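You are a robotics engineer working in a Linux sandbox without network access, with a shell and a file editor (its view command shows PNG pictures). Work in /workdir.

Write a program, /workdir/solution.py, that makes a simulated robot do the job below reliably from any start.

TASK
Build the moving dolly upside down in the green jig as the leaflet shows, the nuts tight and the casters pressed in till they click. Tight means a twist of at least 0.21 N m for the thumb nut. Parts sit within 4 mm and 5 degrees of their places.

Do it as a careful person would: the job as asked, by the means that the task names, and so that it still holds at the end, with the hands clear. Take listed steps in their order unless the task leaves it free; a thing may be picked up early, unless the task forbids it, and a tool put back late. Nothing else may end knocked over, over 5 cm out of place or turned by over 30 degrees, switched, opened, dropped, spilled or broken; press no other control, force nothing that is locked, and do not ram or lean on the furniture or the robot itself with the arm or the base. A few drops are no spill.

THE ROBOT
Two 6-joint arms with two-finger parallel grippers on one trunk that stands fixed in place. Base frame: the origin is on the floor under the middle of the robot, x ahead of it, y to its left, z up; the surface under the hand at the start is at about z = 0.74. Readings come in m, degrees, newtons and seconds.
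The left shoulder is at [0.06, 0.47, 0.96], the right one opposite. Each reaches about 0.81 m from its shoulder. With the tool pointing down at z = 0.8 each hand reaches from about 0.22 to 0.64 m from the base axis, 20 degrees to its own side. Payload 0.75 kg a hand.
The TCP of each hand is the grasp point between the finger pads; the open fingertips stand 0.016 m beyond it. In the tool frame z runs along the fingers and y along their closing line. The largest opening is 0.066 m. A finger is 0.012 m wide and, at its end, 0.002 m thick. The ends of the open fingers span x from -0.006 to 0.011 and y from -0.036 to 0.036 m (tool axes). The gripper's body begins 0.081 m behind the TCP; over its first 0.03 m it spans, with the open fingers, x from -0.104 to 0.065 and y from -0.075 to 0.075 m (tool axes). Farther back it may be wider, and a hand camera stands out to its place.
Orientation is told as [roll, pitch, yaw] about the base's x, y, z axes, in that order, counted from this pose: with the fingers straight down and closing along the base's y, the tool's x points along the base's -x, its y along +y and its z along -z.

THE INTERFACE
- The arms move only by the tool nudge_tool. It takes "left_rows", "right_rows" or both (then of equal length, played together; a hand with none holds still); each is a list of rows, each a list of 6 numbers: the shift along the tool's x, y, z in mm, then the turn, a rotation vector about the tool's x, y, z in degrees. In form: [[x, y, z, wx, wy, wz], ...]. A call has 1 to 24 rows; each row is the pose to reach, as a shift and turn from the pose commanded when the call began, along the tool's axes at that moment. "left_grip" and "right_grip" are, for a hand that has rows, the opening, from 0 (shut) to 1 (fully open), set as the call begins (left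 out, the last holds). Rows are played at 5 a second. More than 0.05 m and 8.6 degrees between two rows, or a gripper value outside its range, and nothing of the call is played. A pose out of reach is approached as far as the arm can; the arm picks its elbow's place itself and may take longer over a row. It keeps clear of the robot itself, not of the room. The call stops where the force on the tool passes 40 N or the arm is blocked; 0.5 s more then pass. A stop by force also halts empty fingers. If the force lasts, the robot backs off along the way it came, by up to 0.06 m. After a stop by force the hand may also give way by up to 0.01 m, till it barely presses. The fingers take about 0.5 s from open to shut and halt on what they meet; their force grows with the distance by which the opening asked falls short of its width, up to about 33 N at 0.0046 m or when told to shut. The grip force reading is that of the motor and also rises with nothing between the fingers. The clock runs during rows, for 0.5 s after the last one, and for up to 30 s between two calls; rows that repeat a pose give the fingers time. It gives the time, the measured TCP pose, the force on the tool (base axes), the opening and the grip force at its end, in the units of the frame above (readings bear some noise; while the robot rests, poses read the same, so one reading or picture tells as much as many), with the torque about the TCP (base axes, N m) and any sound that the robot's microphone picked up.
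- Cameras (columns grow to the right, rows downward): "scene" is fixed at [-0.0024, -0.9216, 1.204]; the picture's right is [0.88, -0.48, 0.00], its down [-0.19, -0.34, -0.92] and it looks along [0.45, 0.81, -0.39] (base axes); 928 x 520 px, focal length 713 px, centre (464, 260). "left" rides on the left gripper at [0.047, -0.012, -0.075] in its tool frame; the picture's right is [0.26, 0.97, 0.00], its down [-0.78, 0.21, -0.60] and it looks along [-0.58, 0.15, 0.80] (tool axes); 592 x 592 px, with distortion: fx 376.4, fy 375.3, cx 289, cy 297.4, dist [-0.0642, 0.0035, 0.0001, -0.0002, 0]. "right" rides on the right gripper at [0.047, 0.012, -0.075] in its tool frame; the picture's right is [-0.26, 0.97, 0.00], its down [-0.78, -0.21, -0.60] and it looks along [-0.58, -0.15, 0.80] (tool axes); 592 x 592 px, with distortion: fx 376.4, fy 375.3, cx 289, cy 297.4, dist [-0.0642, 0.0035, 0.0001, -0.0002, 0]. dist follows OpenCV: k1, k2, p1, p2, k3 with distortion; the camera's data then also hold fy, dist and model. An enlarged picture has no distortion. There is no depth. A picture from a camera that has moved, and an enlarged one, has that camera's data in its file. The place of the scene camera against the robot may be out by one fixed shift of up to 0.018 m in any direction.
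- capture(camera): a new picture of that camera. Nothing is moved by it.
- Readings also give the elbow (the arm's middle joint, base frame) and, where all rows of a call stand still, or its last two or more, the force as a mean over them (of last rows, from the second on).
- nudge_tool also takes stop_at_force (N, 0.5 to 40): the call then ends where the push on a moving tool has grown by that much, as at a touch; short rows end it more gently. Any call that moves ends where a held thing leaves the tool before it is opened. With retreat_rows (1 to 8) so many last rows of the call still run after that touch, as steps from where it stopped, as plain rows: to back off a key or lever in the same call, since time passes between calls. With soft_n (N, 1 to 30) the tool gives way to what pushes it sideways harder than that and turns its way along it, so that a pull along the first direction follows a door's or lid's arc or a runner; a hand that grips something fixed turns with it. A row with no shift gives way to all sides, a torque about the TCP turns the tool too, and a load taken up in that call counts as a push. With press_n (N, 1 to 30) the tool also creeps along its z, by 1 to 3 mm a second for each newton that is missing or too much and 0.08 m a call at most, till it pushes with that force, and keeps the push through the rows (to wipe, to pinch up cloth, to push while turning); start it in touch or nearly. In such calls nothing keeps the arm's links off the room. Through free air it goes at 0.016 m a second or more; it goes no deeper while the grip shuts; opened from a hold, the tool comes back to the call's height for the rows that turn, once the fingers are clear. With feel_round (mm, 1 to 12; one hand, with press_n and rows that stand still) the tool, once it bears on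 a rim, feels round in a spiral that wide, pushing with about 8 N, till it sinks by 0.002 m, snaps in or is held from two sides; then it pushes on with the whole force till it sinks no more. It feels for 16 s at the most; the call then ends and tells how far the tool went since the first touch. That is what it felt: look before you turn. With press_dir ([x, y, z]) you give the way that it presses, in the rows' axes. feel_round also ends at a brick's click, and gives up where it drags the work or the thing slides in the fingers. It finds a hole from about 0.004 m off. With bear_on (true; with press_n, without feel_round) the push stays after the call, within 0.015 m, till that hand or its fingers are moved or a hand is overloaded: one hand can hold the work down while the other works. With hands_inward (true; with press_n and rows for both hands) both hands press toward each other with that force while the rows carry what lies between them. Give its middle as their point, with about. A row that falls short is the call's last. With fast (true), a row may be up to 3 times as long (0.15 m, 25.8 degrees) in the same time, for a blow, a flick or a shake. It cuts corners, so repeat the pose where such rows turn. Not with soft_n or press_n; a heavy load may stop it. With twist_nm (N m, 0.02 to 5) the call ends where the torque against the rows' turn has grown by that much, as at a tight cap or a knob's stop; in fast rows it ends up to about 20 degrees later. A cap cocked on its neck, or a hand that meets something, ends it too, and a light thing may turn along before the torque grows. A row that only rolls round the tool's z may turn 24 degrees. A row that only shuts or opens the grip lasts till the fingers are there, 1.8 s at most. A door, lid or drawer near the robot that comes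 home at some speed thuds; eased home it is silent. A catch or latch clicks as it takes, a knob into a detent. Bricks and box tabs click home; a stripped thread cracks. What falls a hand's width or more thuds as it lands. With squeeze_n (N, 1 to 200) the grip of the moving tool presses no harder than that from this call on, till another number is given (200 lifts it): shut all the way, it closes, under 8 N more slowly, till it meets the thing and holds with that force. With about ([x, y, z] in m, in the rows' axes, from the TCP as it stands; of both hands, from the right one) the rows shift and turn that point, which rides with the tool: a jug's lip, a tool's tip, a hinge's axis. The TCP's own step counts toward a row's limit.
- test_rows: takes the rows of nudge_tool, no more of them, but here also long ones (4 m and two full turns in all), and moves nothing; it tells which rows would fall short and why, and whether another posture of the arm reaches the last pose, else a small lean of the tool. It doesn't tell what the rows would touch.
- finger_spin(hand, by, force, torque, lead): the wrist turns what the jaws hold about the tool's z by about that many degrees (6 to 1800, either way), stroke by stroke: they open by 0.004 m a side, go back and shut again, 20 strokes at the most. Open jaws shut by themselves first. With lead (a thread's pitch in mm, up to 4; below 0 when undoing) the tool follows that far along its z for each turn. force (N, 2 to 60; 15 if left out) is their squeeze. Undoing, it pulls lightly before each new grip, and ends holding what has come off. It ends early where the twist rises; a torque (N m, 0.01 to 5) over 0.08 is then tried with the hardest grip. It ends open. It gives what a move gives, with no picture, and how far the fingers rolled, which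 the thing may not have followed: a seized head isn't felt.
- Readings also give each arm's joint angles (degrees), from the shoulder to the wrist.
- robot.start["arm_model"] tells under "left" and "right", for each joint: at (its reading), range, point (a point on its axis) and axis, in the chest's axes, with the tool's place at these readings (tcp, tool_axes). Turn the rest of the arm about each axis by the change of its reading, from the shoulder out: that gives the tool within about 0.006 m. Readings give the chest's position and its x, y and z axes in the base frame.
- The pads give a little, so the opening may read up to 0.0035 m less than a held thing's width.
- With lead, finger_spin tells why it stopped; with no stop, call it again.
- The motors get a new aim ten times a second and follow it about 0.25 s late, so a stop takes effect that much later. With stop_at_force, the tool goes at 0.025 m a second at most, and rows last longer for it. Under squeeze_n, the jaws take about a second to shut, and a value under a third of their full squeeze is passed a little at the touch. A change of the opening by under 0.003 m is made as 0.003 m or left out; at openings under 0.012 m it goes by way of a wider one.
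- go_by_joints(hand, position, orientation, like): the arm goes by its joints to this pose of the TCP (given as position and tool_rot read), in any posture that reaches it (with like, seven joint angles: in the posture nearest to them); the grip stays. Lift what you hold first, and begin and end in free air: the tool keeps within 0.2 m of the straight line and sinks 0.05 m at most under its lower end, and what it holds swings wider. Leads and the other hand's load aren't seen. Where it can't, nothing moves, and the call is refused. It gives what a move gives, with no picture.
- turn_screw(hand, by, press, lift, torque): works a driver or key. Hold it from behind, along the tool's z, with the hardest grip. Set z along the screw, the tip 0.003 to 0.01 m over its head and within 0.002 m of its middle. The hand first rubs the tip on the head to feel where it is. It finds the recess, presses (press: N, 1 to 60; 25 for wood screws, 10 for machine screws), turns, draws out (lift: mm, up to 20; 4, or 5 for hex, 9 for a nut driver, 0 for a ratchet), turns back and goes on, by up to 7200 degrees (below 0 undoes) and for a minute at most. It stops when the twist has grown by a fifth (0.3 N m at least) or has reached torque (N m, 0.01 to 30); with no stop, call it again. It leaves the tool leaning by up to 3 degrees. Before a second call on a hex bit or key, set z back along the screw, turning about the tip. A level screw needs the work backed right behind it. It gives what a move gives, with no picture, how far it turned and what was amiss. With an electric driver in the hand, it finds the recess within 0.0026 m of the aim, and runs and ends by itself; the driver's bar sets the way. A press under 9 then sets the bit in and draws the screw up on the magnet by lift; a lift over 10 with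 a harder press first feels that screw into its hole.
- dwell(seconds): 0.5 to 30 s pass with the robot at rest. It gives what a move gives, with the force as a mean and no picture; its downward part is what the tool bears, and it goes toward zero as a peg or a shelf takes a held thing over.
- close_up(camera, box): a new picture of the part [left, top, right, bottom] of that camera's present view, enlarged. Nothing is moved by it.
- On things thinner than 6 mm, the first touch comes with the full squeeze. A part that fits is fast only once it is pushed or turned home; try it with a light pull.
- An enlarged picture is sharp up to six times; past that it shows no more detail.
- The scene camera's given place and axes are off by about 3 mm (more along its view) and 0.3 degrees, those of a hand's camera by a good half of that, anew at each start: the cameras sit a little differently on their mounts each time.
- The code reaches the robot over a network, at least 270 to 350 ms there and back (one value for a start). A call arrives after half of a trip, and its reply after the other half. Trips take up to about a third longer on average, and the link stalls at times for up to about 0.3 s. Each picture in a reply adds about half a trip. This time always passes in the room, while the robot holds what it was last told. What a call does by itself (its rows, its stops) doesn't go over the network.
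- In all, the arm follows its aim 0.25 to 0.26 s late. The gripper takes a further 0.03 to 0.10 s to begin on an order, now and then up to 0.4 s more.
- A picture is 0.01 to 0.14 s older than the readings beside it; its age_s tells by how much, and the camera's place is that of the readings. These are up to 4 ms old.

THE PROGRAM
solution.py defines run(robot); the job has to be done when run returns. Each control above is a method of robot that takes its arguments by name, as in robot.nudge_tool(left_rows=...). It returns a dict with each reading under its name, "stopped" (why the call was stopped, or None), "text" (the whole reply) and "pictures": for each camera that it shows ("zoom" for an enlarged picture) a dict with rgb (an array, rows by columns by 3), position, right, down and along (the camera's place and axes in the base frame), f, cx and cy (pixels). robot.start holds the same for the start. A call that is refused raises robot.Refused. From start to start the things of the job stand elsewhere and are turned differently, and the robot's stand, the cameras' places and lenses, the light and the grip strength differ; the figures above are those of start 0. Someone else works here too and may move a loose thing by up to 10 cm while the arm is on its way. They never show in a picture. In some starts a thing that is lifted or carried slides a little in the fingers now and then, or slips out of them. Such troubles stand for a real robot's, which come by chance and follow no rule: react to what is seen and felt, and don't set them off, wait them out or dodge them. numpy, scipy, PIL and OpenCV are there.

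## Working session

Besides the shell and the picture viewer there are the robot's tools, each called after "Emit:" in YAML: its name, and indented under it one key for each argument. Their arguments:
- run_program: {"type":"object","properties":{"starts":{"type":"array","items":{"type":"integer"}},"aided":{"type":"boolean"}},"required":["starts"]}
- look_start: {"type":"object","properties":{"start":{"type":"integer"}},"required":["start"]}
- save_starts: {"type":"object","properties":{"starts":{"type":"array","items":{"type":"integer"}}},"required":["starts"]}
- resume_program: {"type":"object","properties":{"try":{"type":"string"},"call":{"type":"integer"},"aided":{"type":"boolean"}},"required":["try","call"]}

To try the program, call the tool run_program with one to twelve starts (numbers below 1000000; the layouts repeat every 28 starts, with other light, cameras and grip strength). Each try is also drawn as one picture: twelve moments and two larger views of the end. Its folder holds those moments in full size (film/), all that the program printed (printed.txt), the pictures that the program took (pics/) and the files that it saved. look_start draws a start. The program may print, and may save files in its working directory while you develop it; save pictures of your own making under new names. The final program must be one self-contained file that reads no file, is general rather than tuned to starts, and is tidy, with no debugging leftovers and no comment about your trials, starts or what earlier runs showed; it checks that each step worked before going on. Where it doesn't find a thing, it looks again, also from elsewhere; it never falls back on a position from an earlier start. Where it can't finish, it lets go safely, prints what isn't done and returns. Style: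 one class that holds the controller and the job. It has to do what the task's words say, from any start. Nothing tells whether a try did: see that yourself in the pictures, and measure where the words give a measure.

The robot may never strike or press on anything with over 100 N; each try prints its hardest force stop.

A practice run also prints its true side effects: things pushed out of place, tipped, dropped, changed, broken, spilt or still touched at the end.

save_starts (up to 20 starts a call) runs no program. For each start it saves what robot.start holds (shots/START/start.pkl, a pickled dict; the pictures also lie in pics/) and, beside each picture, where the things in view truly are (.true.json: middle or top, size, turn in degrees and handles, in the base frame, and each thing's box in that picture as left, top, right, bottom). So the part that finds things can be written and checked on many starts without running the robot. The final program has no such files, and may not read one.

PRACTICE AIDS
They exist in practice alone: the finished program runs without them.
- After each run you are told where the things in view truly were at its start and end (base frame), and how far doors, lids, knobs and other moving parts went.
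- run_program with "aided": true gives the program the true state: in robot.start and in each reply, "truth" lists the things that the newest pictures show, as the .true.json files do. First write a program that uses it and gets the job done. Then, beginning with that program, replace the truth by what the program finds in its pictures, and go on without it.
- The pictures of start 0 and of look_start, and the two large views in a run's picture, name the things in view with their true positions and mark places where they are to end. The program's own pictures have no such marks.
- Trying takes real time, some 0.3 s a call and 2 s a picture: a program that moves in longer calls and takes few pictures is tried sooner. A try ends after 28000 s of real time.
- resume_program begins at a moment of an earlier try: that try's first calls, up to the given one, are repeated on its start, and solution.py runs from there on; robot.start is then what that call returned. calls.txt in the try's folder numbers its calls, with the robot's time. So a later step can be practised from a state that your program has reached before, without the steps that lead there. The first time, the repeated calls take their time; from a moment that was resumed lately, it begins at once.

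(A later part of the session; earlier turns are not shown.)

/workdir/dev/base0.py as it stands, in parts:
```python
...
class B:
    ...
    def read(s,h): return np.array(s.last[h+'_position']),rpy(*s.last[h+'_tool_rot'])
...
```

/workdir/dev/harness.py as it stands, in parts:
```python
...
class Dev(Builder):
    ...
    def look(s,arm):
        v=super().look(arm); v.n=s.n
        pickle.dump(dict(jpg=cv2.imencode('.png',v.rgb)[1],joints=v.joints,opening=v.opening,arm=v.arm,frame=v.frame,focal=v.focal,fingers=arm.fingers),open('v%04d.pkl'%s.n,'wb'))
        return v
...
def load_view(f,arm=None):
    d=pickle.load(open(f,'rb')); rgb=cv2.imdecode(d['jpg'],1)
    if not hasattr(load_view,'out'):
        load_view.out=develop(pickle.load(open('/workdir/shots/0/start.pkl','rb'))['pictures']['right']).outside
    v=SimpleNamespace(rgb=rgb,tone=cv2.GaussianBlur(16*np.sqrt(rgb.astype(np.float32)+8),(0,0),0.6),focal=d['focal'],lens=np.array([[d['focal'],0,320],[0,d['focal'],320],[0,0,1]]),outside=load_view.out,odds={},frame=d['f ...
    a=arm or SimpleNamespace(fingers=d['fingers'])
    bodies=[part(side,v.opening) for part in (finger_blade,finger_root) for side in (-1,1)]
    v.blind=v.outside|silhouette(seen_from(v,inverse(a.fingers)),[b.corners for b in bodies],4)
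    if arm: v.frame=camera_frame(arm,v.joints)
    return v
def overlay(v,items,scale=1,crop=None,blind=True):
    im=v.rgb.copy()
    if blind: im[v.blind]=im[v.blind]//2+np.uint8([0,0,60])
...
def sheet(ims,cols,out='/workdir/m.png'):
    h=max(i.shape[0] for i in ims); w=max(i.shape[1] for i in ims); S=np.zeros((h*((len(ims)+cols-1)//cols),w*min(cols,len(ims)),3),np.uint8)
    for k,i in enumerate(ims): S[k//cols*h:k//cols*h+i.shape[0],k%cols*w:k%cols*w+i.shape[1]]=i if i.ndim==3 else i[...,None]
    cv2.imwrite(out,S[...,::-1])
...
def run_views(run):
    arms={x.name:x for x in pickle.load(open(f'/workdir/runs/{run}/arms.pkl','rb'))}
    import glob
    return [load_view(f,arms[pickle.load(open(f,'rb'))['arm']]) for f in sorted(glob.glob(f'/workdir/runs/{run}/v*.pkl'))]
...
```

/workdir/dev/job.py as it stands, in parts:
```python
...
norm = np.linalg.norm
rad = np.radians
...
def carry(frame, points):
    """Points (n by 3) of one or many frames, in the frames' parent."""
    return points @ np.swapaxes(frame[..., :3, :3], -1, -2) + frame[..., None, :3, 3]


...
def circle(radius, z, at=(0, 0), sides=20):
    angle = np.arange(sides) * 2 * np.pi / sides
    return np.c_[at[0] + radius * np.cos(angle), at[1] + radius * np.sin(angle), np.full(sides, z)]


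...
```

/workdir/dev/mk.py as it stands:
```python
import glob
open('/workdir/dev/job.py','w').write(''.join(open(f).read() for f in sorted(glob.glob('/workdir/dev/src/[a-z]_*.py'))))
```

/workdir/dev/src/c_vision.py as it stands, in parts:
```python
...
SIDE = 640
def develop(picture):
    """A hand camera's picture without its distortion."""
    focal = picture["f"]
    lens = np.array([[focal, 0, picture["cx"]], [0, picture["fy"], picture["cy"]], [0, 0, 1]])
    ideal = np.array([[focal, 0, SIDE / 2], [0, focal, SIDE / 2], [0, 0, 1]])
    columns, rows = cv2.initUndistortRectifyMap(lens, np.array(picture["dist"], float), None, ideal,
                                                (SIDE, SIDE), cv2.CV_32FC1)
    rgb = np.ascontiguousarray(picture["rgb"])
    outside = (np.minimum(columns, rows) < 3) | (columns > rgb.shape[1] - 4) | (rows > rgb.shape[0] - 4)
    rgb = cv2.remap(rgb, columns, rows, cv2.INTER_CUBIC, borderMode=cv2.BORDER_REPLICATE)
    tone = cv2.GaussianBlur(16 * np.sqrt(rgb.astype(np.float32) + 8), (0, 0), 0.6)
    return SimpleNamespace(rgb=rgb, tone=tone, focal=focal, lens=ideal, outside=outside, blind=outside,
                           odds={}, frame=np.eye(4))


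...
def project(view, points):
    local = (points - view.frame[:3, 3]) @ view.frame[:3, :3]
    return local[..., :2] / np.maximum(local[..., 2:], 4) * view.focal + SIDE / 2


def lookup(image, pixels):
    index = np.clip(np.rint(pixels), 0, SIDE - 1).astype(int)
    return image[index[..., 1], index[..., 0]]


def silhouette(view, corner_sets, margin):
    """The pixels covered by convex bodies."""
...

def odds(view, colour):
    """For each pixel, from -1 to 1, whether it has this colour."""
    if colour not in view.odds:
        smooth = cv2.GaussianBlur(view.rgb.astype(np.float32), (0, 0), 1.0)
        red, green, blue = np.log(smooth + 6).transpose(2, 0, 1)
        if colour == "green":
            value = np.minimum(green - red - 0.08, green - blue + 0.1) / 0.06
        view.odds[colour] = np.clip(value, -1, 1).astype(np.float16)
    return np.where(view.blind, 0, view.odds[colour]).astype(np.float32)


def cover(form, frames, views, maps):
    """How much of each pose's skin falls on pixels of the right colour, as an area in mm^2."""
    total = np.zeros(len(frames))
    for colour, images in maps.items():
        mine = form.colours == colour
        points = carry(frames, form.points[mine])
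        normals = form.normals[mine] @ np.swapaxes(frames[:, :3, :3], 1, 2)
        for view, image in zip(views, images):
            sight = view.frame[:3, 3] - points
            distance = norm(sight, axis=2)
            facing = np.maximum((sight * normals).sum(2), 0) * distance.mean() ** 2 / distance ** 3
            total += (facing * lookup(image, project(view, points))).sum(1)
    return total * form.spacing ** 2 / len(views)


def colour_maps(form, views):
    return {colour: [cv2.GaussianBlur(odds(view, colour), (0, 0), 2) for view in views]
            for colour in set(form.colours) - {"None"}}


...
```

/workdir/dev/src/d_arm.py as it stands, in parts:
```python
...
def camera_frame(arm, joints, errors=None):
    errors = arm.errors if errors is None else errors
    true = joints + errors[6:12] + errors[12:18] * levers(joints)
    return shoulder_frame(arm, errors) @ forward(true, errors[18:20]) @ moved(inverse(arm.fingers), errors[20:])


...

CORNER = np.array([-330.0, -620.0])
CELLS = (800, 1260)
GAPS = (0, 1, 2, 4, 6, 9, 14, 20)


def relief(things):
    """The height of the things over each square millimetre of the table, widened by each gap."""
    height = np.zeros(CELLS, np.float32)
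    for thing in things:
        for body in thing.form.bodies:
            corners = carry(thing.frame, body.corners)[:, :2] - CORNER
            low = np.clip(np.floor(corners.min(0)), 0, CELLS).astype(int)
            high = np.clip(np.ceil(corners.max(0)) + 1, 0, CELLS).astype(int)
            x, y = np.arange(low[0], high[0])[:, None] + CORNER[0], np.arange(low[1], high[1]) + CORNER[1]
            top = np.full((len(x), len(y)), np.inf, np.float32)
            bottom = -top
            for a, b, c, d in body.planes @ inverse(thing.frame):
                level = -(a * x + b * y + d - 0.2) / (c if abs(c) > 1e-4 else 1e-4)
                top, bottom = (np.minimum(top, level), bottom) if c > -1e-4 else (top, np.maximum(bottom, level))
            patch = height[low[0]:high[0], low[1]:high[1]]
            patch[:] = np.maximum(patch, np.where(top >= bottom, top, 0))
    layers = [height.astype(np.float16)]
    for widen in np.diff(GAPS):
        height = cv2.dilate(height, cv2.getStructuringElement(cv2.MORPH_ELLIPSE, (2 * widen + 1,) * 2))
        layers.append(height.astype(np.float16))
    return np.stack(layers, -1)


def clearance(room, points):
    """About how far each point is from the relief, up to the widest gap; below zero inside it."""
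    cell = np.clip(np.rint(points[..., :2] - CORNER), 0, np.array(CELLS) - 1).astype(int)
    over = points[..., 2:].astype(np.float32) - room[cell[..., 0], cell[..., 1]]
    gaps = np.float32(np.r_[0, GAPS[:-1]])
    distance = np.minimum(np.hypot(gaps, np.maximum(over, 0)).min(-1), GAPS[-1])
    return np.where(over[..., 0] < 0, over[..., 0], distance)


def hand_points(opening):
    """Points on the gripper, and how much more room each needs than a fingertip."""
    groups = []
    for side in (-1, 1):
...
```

```bash
cd /workdir && python3 - <<'E'
p='dev/src/c_vision.py'; s=open(p).read()
a=s.index("def odds("); b=s.index("def cover(")
s=s[:a]+'''def table_colour(view):
    """The usual colour of the bare table in a view, or None if it shows too little of it."""
    ground = np.array([[x, y, 0.0] for x in range(-190, 220, 6) for y in range(-470, 480, 6)])
    pixels = project(view, ground)
    pixels = pixels[(np.abs(pixels - SIDE / 2) < SIDE / 2).all(1) & ~lookup(view.blind, pixels)]
    colours = np.log(lookup(view.rgb, pixels) + 6.0)
    red, green, blue = colours.T
    colours = colours[(np.abs(red - green - 0.2) < 0.15) & (np.abs(red - blue - 0.3) < 0.25) & (green < 5.25)]
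    if len(colours) < 200:
        return None
    alike = (np.abs(colours[:, 1] - np.arange(4, 5.25, 0.03)[:, None]) < 0.09)
    return np.median(colours[alike[alike.sum(1).argmax()]], 0)


def odds(view, colour):
    """For each pixel, from -1 to 1, whether it has this colour."""
    if colour not in view.odds:
        smooth = np.log(cv2.GaussianBlur(view.rgb.astype(np.float32), (0, 0), 1.0) + 6)
        red, green, blue = (smooth - np.float32(view.table)).transpose(2, 0, 1)
        plain = np.minimum((0.27 - green + red) / 0.04, (0.3 - red + green) / 0.1)
        grey = np.minimum((blue - red - 0.14) / 0.06, plain)
        value = {"green": np.minimum(smooth[..., 1] - smooth[..., 0] - 0.06, green - blue + 0.15) / 0.06,
                 "red": (red - green - 0.3) / 0.12,
                 "wood": np.minimum((green - 0.27) / 0.1, plain),
                 "grey": grey,
                 "dark": np.minimum(grey, (0.1 - green) / 0.1),
                 "table": np.minimum(np.minimum(-grey, plain), (0.27 - green) / 0.1)}[colour]
        view.odds[colour] = np.clip(value, -1, 1).astype(np.float16)
    return np.where(view.blind, 0, view.odds[colour]).astype(np.float32)


def covered(view, things, above):
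    """The pixels taken up by the parts of things that are higher than some level."""
    corner_sets = [carry(thing.frame, body.corners) for thing in things for body in thing.form.bodies]
    return silhouette(view, [np.maximum(c, [-np.inf, -np.inf, above]) for c in corner_sets if c[:, 2].max() > above], 1)


'''+s[b:]
s=s.replace('''def colour_maps(form, views):
    return {colour: [cv2.GaussianBlur(odds(view, colour), (0, 0), 2) for view in views]
            for colour in set(form.colours) - {"None"}}
''','''def colour_maps(form, views, others=(), above=0):
    """For each colour of a shape and each view, the odds where no other thing is in the way."""
    free = [~covered(view, others, above) for view in views]
    return {colour: [cv2.GaussianBlur(odds(view, colour) * mask, (0, 0), 2) for view, mask in zip(views, free)]
            for colour in set(form.colours) - {"None"}}
''')
s=s.replace("odds={}, frame=np.eye(4))","odds={}, frame=np.eye(4), table=np.log([135, 115, 100]))")
s+='''CORNER = np.array([-330.0, -620.0])
CELLS = (800, 1260)
PLAN_STEP = 3


def plan(views, images, height):
    """The images laid onto a level plane and averaged, steep near views counting most."""
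    x, y = np.meshgrid(*(np.arange(0, n, PLAN_STEP) + c for n, c in zip(CELLS, CORNER)), indexing="ij")
    points = np.stack([x, y, np.full(x.shape, height)], -1).astype(np.float32)
    total, weights = 0.0, 1e-4
    for view, image in zip(views, images):
        pixels = project(view, points).astype(np.float32)
        value, seen = (cv2.remap(i, pixels, None, cv2.INTER_LINEAR) for i in (image, np.float32(image != 0)))
        sight = view.frame[:3, 3] - points
        distance = norm(sight, axis=2)
        weight = (sight[..., 2] / distance) ** 4 * (300 / np.maximum(distance, 200)) ** 2
        total, weights = total + weight * value, weights + weight * seen
    return np.float32(total / (weights + 0.02))


def footprints(image, length, width, count):
    """The places (x, y, yaw) where a bar, or a disc if there is no length, best stands out in a plan."""
    reach = int((length or width) / 2 / PLAN_STEP) + 6
    x, y = PLAN_STEP * np.mgrid[-reach:reach + 1, -reach:reach + 1]
    yaws = rad(np.arange(0, 180, 4)) if length else np.zeros(1)
    scores = []
    for yaw in yaws:
        u, v = x * np.cos(yaw) + y * np.sin(yaw), y * np.cos(yaw) - x * np.sin(yaw)
        out = np.maximum(np.abs(u) - length / 2, np.abs(v) - width / 2) if length else np.hypot(u, v) - width / 2
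        inside, around = out < 0, (out > 2) & (out < 11)
        scores.append(cv2.filter2D(image, -1, np.float32(inside / inside.sum() - 0.5 * around / around.sum()),
                                   borderType=cv2.BORDER_CONSTANT))
    best, yaw = np.max(scores, 0), yaws[np.argmax(scores, 0)]
    places = []
    while len(places) < count and best.max() > 0.35:
        row, column = np.unravel_index(best.argmax(), best.shape)
        places.append((*(CORNER + PLAN_STEP * np.array([row, column])), yaw[row, column], best[row, column]))
        cv2.circle(best, (int(column), int(row)), int(0.75 * width / PLAN_STEP), 0, -1)
    return places


'''
open(p,'w').write(s)
p='dev/src/d_arm.py'; s=open(p).read()
s=s.replace("CORNER = np.array([-330.0, -620.0])\nCELLS = (800, 1260)\n","")
open(p,'w').write(s)
p='dev/harness.py'; s=open(p).read()
s=s.replace("    if arm: v.frame=camera_frame(arm,v.joints)\n","    if arm: v.frame=camera_frame(arm,v.joints)\n    v.table=d.get('table',table_colour(v))\n    if v.table is None: v.table=np.log([135,115,100])\n")
s=s.replace("fingers=arm.fingers)","fingers=arm.fingers,table=v.table)")
open(p,'w').write(s)
E
python3 dev/mk.py; cat > dev/det1.py <<'E'
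import sys; sys.path.insert(0,'/workdir/dev')
from harness import *
ims=[]
for n in (0,7):
    V=run_views(f'010_start{n}'); V=V[:15]+V[21:33]
    for c,h in(('wood',19),('red',18),('dark',13),('grey',17),('table',0)):
        t=time.time(); P=plan(V,[odds(v,c) for v in V],h); ims.append(np.uint8(127+127*P).T[::-1,::-1].T[::-1,:][::-1].copy())
    print(time.time()-t)
sheet(ims,5)
E
python3 dev/det1.py
```

```text
0.8767611980438232
0.8311944007873535
```

View /workdir/m.png

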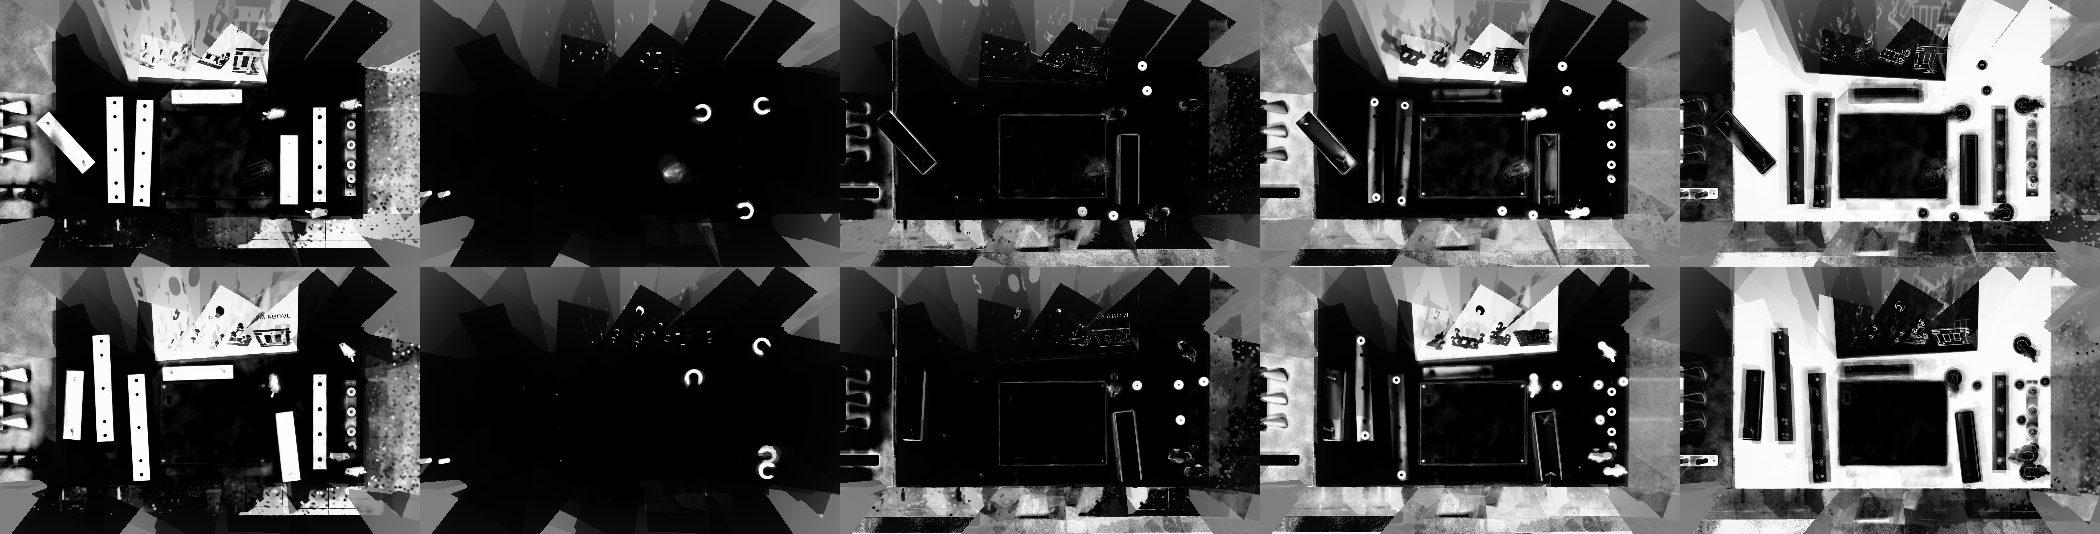

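```bash
cd /workdir; ls; wc -l dev/src/*.py dev/*.py solution.py
```

```text
cal.pkl
dev
m.png
m1.png
m2.png
pics
runs
shots
solution.py
start0
   168 dev/src/a_geometry.py
    26 dev/src/b_parts.py
   271 dev/src/c_vision.py
   156 dev/src/d_arm.py
   219 dev/src/e_class.py
    16 dev/an1.py
    31 dev/an2.py
    13 dev/an3.py
    22 dev/an4.py
    26 dev/an5.py
    20 dev/an6.py
    26 dev/an7.py
    10 dev/an8.py
    31 dev/base0.py
    11 dev/col1.py
     9 dev/det1.py
    34 dev/dims1.py
    30 dev/dims2.py
    20 dev/fing.py
    29 dev/fing2.py
    20 dev/fing3.py
    47 dev/fing4.py
   107 dev/harness.py
   840 dev/job.py
    30 dev/kin.py
     2 dev/mk.py
    15 dev/mont.py
    10 dev/recal.py
     8 dev/show.py
   113 dev/trk0.py
    12 dev/u.py
    24 solution.py
  2396 total
```

```bash
cd /workdir; cat dev/src/a_geometry.py dev/src/b_parts.py dev/src/c_vision.py
```

```text
"""Builds the moving dolly upside down in its jig, with two arms and their hand cameras.

Lengths are millimetres and angles radians. The work frame has its origin on the table under
the middle of the jig, x along the rails, y along the long boards and z up.
"""
from types import SimpleNamespace

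import cv2
import numpy as np
from scipy.spatial import ConvexHull
from scipy.spatial.transform import Rotation

cv2.setNumThreads(1)
inverse = np.linalg.inv
norm = np.linalg.norm
rad = np.radians
X, Y, Z = np.eye(3)


# ---------------------------------------------------------------- poses

def turn(vector):
    """Rotation matrices from rotation vectors."""
    vector = np.array(vector, float)
    return Rotation.from_rotvec(vector.reshape(-1, 3)).as_matrix().reshape(vector.shape + (3,))


def about(axis, angle):
    return turn(np.asarray(angle, float)[..., None] * axis)


def turn_vector(matrix):
    matrix = np.array(matrix)
    return Rotation.from_matrix(matrix.reshape(-1, 3, 3)).as_rotvec().reshape(matrix.shape[:-1])


def swing(a, b):
    """The shortest rotation that takes the unit vector a to b."""
    axis = np.cross(a, b)
    sine = norm(axis, axis=-1, keepdims=True)
    return turn(axis / np.maximum(sine, 1e-9) * np.arctan2(sine, (a * b).sum(-1, keepdims=True)))


def unit(vector):
    return vector / np.maximum(norm(vector, axis=-1, keepdims=True), 1e-9)


def pose(place=(0, 0, 0), axes=np.eye(3)):
    place = np.asarray(place, float)
    result = np.zeros(np.broadcast_shapes(place.shape[:-1], axes.shape[:-2]) + (4, 4))
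    result[..., :3, :3], result[..., :3, 3], result[..., 3, 3] = axes, place, 1
    return result


def carry(frame, points):
    """Points (n by 3) of one or many frames, in the frames' parent."""
    return points @ np.swapaxes(frame[..., :3, :3], -1, -2) + frame[..., None, :3, 3]


def spot(frame, point):
    return frame[..., :3, :3] @ np.asarray(point, float) + frame[..., :3, 3]


def shifted(frame, shift):
    return pose(frame[..., :3, 3] + shift, frame[..., :3, :3])


def moved(frame, step):
    """The frame shifted by step[:3] and turned by step[3:] about its own origin."""
    return pose(frame[..., :3, 3] + step[..., :3], turn(step[..., 3:]) @ frame[..., :3, :3])


def step_to(goal, frame):
    """The step that moves the frame onto the goal."""
    turned = turn_vector(goal[..., :3, :3] @ np.swapaxes(frame[..., :3, :3], -1, -2))
    return np.concatenate([goal[..., :3, 3] - frame[..., :3, 3], turned], -1)


def slopes(function, at, steps):
    """Numerical derivative of a vector function."""
    value = function(at)
    return np.stack([(function(at + d) - value) / d.sum() for d in np.diag(steps)], -1)


# ---------------------------------------------------------------- shapes

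def solid(corners, colour=None):
    """A convex body: its planes, its triangles and its edges with the normals on both sides."""
    corners = np.asarray(corners, float)
    hull = ConvexHull(corners)
    normals, edges = hull.equations[:, :3], []
    for face, (triangle, neighbours) in enumerate(zip(hull.simplices, hull.neighbors)):
        for opposite, other in enumerate(neighbours):
            bend = normals[face] @ normals[other]
            if other > face and bend < 0.9995:
                ends = corners[np.delete(triangle, opposite)].ravel()
                edges.append(np.r_[ends, normals[face], normals[other], bend < 0.75])
    return SimpleNamespace(corners=corners, planes=np.unique(hull.equations.round(5), axis=0),
                           triangles=corners[hull.simplices], normals=normals,
                           edges=np.array(edges), colour=colour)


def rectangle(length, width, z, at=(0, 0)):
    return np.array([[at[0] + a * length / 2, at[1] + b * width / 2, z]
                     for a in (-1, 1) for b in (-1, 1)])


def circle(radius, z, at=(0, 0), sides=20):
    angle = np.arange(sides) * 2 * np.pi / sides
    return np.c_[at[0] + radius * np.cos(angle), at[1] + radius * np.sin(angle), np.full(sides, z)]


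def block(length, width, low, high, at=(0, 0), colour=None):
    return solid(np.r_[rectangle(length, width, low, at), rectangle(length, width, high, at)], colour)


def lathe(profile, at=(0, 0), colour=None, sides=20, frame=np.eye(4)):
    """A body of revolution from (radius, height) pairs."""
    return solid(carry(frame, np.vstack([circle(r, z, at, sides) for r, z in profile])), colour)


def rim(radius, z, at=(0, 0), facing=1, frame=np.eye(4)):
    """A circle drawn on a face, such as the mouth of a hole."""
    points = carry(frame, circle(radius, z, at))
    normal = np.tile(facing * frame[:3, 2], (len(points), 1))
    edges = np.c_[points, np.roll(points, 1, 0), normal, normal, np.ones(len(points))]
    return SimpleNamespace(planes=None, edges=edges, colour=None)


def skin(body, spacing):
    """Evenly spread points on a body, with their normals."""
    a, b, c = body.triangles.swapaxes(0, 1)
    reach = np.cumsum(norm(np.cross(b - a, c - a), axis=1)) / 2
    count = np.arange(max(1, round(reach[-1] / spacing ** 2)))
    face = np.searchsorted(reach, (count + 0.5) / len(count) * reach[-1])
    u, v = np.sqrt((count * 0.7549 + 0.3) % 1)[:, None], ((count * 0.5698 + 0.6) % 1)[:, None]
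    return (1 - u) * a[face] + u * (1 - v) * b[face] + u * v * c[face], body.normals[face]


def wire(edges, spacing):
    """Points along edges."""
    points = [np.linspace(e[:3], e[3:6], int(norm(e[3:6] - e[:3]) / spacing) + 2) for e in edges]
    points = np.vstack(points)
    return points[np.unique(np.round(points / (0.6 * spacing)), axis=0, return_index=True)[1]]


def shape(parts, spacing):
    """Bodies and rims as one rigid shape, with a coloured skin."""
    bodies = [part for part in parts if part.planes is not None]
    points, normals, colours = [], [], []
    for body in bodies:
        place, normal = skin(body, spacing)
        bare = np.ones(len(place), bool)
        for other in bodies:
            if other is not body:
                outside = (place + spacing / 2 * normal) @ other.planes[:, :3].T + other.planes[:, 3]
                bare &= outside.max(1) > 0
        points.append(place[bare])
        normals.append(normal[bare])
        colours += [str(body.colour)] * bare.sum()
    corners = np.vstack([body.corners for body in bodies])
    edges = np.vstack([part.edges for part in parts])
    return SimpleNamespace(
        bodies=bodies, edges=edges, points=np.vstack(points), normals=np.vstack(normals),
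        colours=np.array(colours), spacing=spacing, corners=corners, size=norm(corners, axis=1).max(),
        edge_colours=np.concatenate([[str(part.colour)] * len(part.edges) for part in parts]),
        hull=wire(edges[edges[:, 12] > 0], spacing))

def jig_shape():
    parts = [block(248.2, 318.1, 0, JIG_TOP, colour="green")]
    for end in (-1, 1):
        for y in (-133, -67, -25, 25, 67, 133):
            parts.append(block(23.3, 7, JIG_TOP, JIG_TOP + 7.3, (end * 72.5, y)))
        for y in (-100, 0, 100):
            parts.append(block(11, 29, JIG_TOP, JIG_TOP + 7.3, (end * 112, y)))
        parts += [rim(3.5, JIG_TOP, (end * 113, y)) for y in (-149.6, 149.6)]
    return shape(parts, 14)


def finger_blade(side, opening):
    """The wedge of one finger in the tool frame."""
    corners = [[x, side * (opening / 2 + y), z]
               for xs, ys, z in (((-1.8, 7.8), (0.2, 3.4), 16), ((-23.7, 20.4), (6.3, 28.8), -45))
               for x in xs for y in ys]
    return solid(corners)


def finger_root(side, opening):
    return block(60, 29, -85, -45, (3, side * (opening / 2 + 20.5)))


JIG_TOP = 12.0
JIG = jig_shape()

# ---------------------------------------------------------------- pictures

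SIDE = 640


def develop(picture):
    """A hand camera's picture without its distortion."""
    focal = picture["f"]
    lens = np.array([[focal, 0, picture["cx"]], [0, picture["fy"], picture["cy"]], [0, 0, 1]])
    ideal = np.array([[focal, 0, SIDE / 2], [0, focal, SIDE / 2], [0, 0, 1]])
    columns, rows = cv2.initUndistortRectifyMap(lens, np.array(picture["dist"], float), None, ideal,
                                                (SIDE, SIDE), cv2.CV_32FC1)
    rgb = np.ascontiguousarray(picture["rgb"])
    outside = (np.minimum(columns, rows) < 3) | (columns > rgb.shape[1] - 4) | (rows > rgb.shape[0] - 4)
    rgb = cv2.remap(rgb, columns, rows, cv2.INTER_CUBIC, borderMode=cv2.BORDER_REPLICATE)
    tone = cv2.GaussianBlur(16 * np.sqrt(rgb.astype(np.float32) + 8), (0, 0), 0.6)
    return SimpleNamespace(rgb=rgb, tone=tone, focal=focal, lens=ideal, outside=outside, blind=outside,
                           odds={}, frame=np.eye(4), table=np.log([135, 115, 100]))


def camera_reading(picture):
    axes = np.array([picture["right"], picture["down"], picture["along"]]).T
    return pose(1000 * np.array(picture["position"]), Rotation.from_matrix(axes).as_matrix())


def seen_from(view, frame):
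    """The same picture with its camera somewhere else."""
    return SimpleNamespace(**{**vars(view), "frame": frame})


def project(view, points):
    local = (points - view.frame[:3, 3]) @ view.frame[:3, :3]
    return local[..., :2] / np.maximum(local[..., 2:], 4) * view.focal + SIDE / 2


def lookup(image, pixels):
    index = np.clip(np.rint(pixels), 0, SIDE - 1).astype(int)
    return image[index[..., 1], index[..., 0]]


def silhouette(view, corner_sets, margin):
    """The pixels covered by convex bodies."""
    mask = np.zeros((SIDE, SIDE), np.uint8)
    for corners in corner_sets:
        depth = (corners - view.frame[:3, 3]) @ view.frame[:3, 2] - 5
        near, far = depth < 0, depth >= 0
        share = depth[far][:, None] / (depth[far][:, None] - depth[near])
        cuts = corners[far][:, None] + share[..., None] * (corners[near] - corners[far][:, None])
        if far.any():
            pixels = project(view, np.r_[corners[far], cuts.reshape(-1, 3)])
            cv2.fillConvexPoly(mask, cv2.convexHull(np.rint(pixels).astype(np.int32)), 1)
    return cv2.dilate(mask, np.ones((2 * margin + 1,) * 2, np.uint8)) > 0


def hidden(bodies, points, eye):
    """Which points the bodies hide from the eye."""
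    hit = np.zeros(len(points), bool)
    for body in bodies:
        height = points @ body.planes[:, :3].T + body.planes[:, 3] + 0.2
        rate = (eye - points) @ body.planes[:, :3].T
        share = -height / np.where(np.abs(rate) < 1e-9, 1e-9, rate)
        hit |= np.where(rate < 0, share, 0).max(1) < np.where(rate >= 0, share, 1).min(1)
    return hit


def outline(view, form, frame, others=(), step=5):
    """Points along the edges of a shape that the view should show."""
    eye, edges = spot(inverse(frame), view.frame[:3, 3]), form.edges
    first, second = (((eye - edges[:, :3]) * edges[:, k:k + 3]).sum(1) > 0 for k in (6, 9))
    edges = edges[(first != second) | (first & (edges[:, 12] > 0))]
    run = edges[:, 3:6] - edges[:, :3]
    nearest = np.clip(((eye - edges[:, :3]) * run).sum(1) / (run * run).sum(1), 0, 1)[:, None]
    sight = edges[:, :3] + (nearest + 0.5) / 2 * run - eye
    length = norm(np.cross(run, unit(sight)), axis=1) * view.focal / norm(sight, axis=1) + 1e-6
    marks = np.arange(step / 2, length.sum(), step)
    index = np.searchsorted(np.cumsum(length), marks)
    share = ((np.cumsum(length)[index] - marks) / length[index])[:, None]
    points = edges[index, :3] + share * run[index]
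    world = carry(frame, points)
    pixels = project(view, world)
    along = unit(project(view, carry(frame, points + 0.1 * unit(run[index]))) - pixels)
    keep = ((world - view.frame[:3, 3]) @ view.frame[:3, 2] > 15) & ~lookup(view.blind, pixels)
    keep &= (np.abs(pixels - SIDE / 2) < SIDE / 2 - 2).all(1)
    keep[keep] = ~hidden(form.bodies, points[keep], eye)
    for other in others:
        back = inverse(other.frame)
        keep[keep] = ~hidden(other.form.bodies, carry(back, world[keep]), spot(back, view.frame[:3, 3]))
    return SimpleNamespace(points=points[keep], pixels=pixels[keep], across=along[keep][:, ::-1] * [1, -1])


def nearby_edges(view, line, reach):
    """For each outline point, offsets and weights of the three strongest edges across it."""
    if not len(line.points):
        return np.zeros((0, 3)), np.zeros((0, 3))
    track = line.pixels[:, None] + line.across[:, None] * np.arange(-reach - 1, reach + 2)[:, None]
    along = (line.across[:, ::-1] * [1, -1])[:, None]
    tones = sum(cv2.remap(view.tone, (track + side * along).astype(np.float32), None, cv2.INTER_LINEAR,
                          borderMode=cv2.BORDER_REPLICATE) for side in (-1.2, 0, 1.2)) / 3
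    slope = norm(tones[:, 2:] - tones[:, :-2], axis=2) / 2
    before, middle, after = slope[:, :-2], slope[:, 1:-1], slope[:, 2:]
    peak = (middle >= before) & (middle > after) & (middle > 2.5) & ~lookup(view.blind, track[:, 2:-2])
    offset = np.arange(1 - reach, reach) + (before - after) / 2 / np.minimum(before - 2 * middle + after, -1e-3)
    weight = np.where(peak, middle / (middle + 10), 0)
    best = np.argsort(-weight, 1)[:, :3]
    return np.take_along_axis(offset * peak, best, 1), np.take_along_axis(weight, best, 1)


def fit(form, frame, views, spread, others=(), prior=None, reaches=(9, 5, 3), slack=0.7):
    """Moves a shape until its edges lie on those of the pictures.

    spread is the covariance of its pose about the prior; slack is how far, in mm, each camera
    may be off. Returns the pose, the share of edges that agree, their number and the information.
    """
    prior = frame if prior is None else prior
    count = len(views)
    stiffness = np.zeros((6 + 2 * count,) * 2)
    stiffness[:6, :6] = 4 * inverse(spread)
    focus = [view.focal / norm(view.frame[:3, 3] - frame[:3, 3]) for view in views]
    stiffness[6:, 6:] = np.diag(4 / (slack * np.repeat(focus, 2) + 1e-3) ** 2)
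    drift = np.zeros((count, 2))
    for reach in reaches:
        lines = [outline(view, form, frame, others, max(2.0, min(5.0, form.size * scale / 25)))
                 for view, scale in zip(views, focus)]
        for line, shift in zip(lines, drift):
            line.pixels = line.pixels + shift
        found = [nearby_edges(view, line, reach) for view, line in zip(views, lines)]
        for blur in np.geomspace(reach / 2, max(reach / 5, 0.6), 5):
            matrix = stiffness.copy()
            pull = stiffness @ np.r_[step_to(prior, frame), -drift.ravel()]
            agree = []
            for k, (view, line, (offset, weight)) in enumerate(zip(views, lines, found)):
                world = carry(frame, line.points)
                pixels = project(view, world)
                miss = offset - ((pixels + drift[k] - line.pixels) * line.across).sum(1)[:, None]
                weight = weight * np.exp(-0.5 * (miss / blur) ** 2)
                total = weight.sum(1)
                miss, total = (weight * miss).sum(1) / (total + 1e-9), total / (total + 0.15)
                rate = ((project(view, world + 0.01 * np.eye(3)[:, None]) - pixels) * line.across).sum(2).T * 100
                rows = np.zeros((len(world), len(pull)))
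                rows[:, :6] = np.c_[rate, np.cross(world - frame[:3, 3], rate)]
                rows[:, 6 + 2 * k:8 + 2 * k] = line.across
                matrix += rows.T @ (rows * total[:, None])
                pull += rows.T @ (total * miss)
                agree.append(total)
            step = np.linalg.solve(matrix, pull)
            frame, drift = moved(frame, step[:6]), drift + step[6:].reshape(-1, 2)
    agree = np.concatenate(agree)
    return SimpleNamespace(frame=frame, quality=agree.sum() / (len(agree) + 5), count=len(agree),
                           information=(matrix - stiffness)[:6, :6])


def table_colour(view):
    """The usual colour of the bare table in a view, or None if it shows too little of it."""
    ground = np.array([[x, y, 0.0] for x in range(-190, 220, 6) for y in range(-470, 480, 6)])
    pixels = project(view, ground)
    pixels = pixels[(np.abs(pixels - SIDE / 2) < SIDE / 2).all(1) & ~lookup(view.blind, pixels)]
    colours = np.log(lookup(view.rgb, pixels) + 6.0)
    red, green, blue = colours.T
    colours = colours[(np.abs(red - green - 0.2) < 0.15) & (np.abs(red - blue - 0.3) < 0.25) & (green < 5.25)]
    if len(colours) < 200:
        return None
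    alike = (np.abs(colours[:, 1] - np.arange(4, 5.25, 0.03)[:, None]) < 0.09)
    return np.median(colours[alike[alike.sum(1).argmax()]], 0)


def odds(view, colour):
    """For each pixel, from -1 to 1, whether it has this colour."""
    if colour not in view.odds:
        smooth = np.log(cv2.GaussianBlur(view.rgb.astype(np.float32), (0, 0), 1.0) + 6)
        red, green, blue = (smooth - np.float32(view.table)).transpose(2, 0, 1)
        plain = np.minimum((0.27 - green + red) / 0.04, (0.3 - red + green) / 0.1)
        grey = np.minimum((blue - red - 0.14) / 0.06, plain)
        value = {"green": np.minimum(smooth[..., 1] - smooth[..., 0] - 0.06, green - blue + 0.15) / 0.06,
                 "red": (red - green - 0.3) / 0.12,
                 "wood": np.minimum((green - 0.27) / 0.1, plain),
                 "grey": grey,
                 "dark": np.minimum(grey, (0.1 - green) / 0.1),
                 "table": np.minimum(np.minimum(-grey, plain), (0.27 - green) / 0.1)}[colour]
        view.odds[colour] = np.clip(value, -1, 1).astype(np.float16)
    return np.where(view.blind, 0, view.odds[colour]).astype(np.float32)


def covered(view, things, above):
    """The pixels taken up by the parts of things that are higher than some level."""
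    corner_sets = [carry(thing.frame, body.corners) for thing in things for body in thing.form.bodies]
    return silhouette(view, [np.maximum(c, [-np.inf, -np.inf, above]) for c in corner_sets if c[:, 2].max() > above], 1)


def cover(form, frames, views, maps):
    """How much of each pose's skin falls on pixels of the right colour, as an area in mm^2."""
    total = np.zeros(len(frames))
    for colour, images in maps.items():
        mine = form.colours == colour
        points = carry(frames, form.points[mine])
        normals = form.normals[mine] @ np.swapaxes(frames[:, :3, :3], 1, 2)
        for view, image in zip(views, images):
            sight = view.frame[:3, 3] - points
            distance = norm(sight, axis=2)
            facing = np.maximum((sight * normals).sum(2), 0) * distance.mean() ** 2 / distance ** 3
            total += (facing * lookup(image, project(view, points))).sum(1)
    return total * form.spacing ** 2 / len(views)


def colour_maps(form, views, others=(), above=0):
    """For each colour of a shape and each view, the odds where no other thing is in the way."""
    free = [~covered(view, others, above) for view in views]
    return {colour: [cv2.GaussianBlur(odds(view, colour) * mask, (0, 0), 2) for view, mask in zip(views, free)]
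            for colour in set(form.colours) - {"None"}}


def search(form, frame, views, spread, maps, rounds=8, count=160):
    """Finds the pose near the given one whose skin best covers its colours in the pictures."""
    dice = np.random.default_rng(0)
    mean, cloud, stiffness = np.zeros(6), spread, inverse(spread)
    for _ in range(rounds):
        steps = mean + dice.standard_normal((count, 6)) @ np.linalg.cholesky(cloud).T
        steps[0] = mean
        score = cover(form, moved(frame, steps), views, maps)
        score -= 0.003 * abs(score.max()) * ((steps @ stiffness) * steps).sum(1)
        best = steps[np.argsort(-score)[:count // 8]]
        cloud = 0.7 * (best - mean).T @ (best - mean) / len(best) + 0.15 * cloud
        mean = best.mean(0)
    return moved(frame, mean)


def loose(shift, lift, tilt, yaw):
    """A pose covariance from its spreads in mm and degrees."""
    return np.diag(np.r_[shift, shift, lift, rad([tilt, tilt, yaw])] ** 2)


CORNER = np.array([-330.0, -620.0])
CELLS = (800, 1260)
PLAN_STEP = 3


def plan(views, images, height):
    """The images laid onto a level plane and averaged, steep near views counting most."""
    x, y = np.meshgrid(*(np.arange(0, n, PLAN_STEP) + c for n, c in zip(CELLS, CORNER)), indexing="ij")
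    points = np.stack([x, y, np.full(x.shape, height)], -1).astype(np.float32)
    total, weights = 0.0, 1e-4
    for view, image in zip(views, images):
        pixels = project(view, points).astype(np.float32)
        value, seen = (cv2.remap(i, pixels, None, cv2.INTER_LINEAR) for i in (image, np.float32(image != 0)))
        sight = view.frame[:3, 3] - points
        distance = norm(sight, axis=2)
        weight = (sight[..., 2] / distance) ** 4 * (300 / np.maximum(distance, 200)) ** 2
        total, weights = total + weight * value, weights + weight * seen
    return np.float32(total / (weights + 0.02))


def footprints(image, length, width, count):
    """The places (x, y, yaw) where a bar, or a disc if there is no length, best stands out in a plan."""
    reach = int((length or width) / 2 / PLAN_STEP) + 6
    x, y = PLAN_STEP * np.mgrid[-reach:reach + 1, -reach:reach + 1]
    yaws = rad(np.arange(0, 180, 4)) if length else np.zeros(1)
    scores = []
    for yaw in yaws:
        u, v = x * np.cos(yaw) + y * np.sin(yaw), y * np.cos(yaw) - x * np.sin(yaw)
        out = np.maximum(np.abs(u) - length / 2, np.abs(v) - width / 2) if length else np.hypot(u, v) - width / 2
        inside, around = out < 0, (out > 2) & (out < 11)
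        scores.append(cv2.filter2D(image, -1, np.float32(inside / inside.sum() - 0.5 * around / around.sum()),
                                   borderType=cv2.BORDER_CONSTANT))
    best, yaw = np.max(scores, 0), yaws[np.argmax(scores, 0)]
    places = []
    while len(places) < count and best.max() > 0.35:
        row, column = np.unravel_index(best.argmax(), best.shape)
        places.append((*(CORNER + PLAN_STEP * np.array([row, column])), yaw[row, column], best[row, column]))
        cv2.circle(best, (int(column), int(row)), int(0.75 * width / PLAN_STEP), 0, -1)
    return places
```

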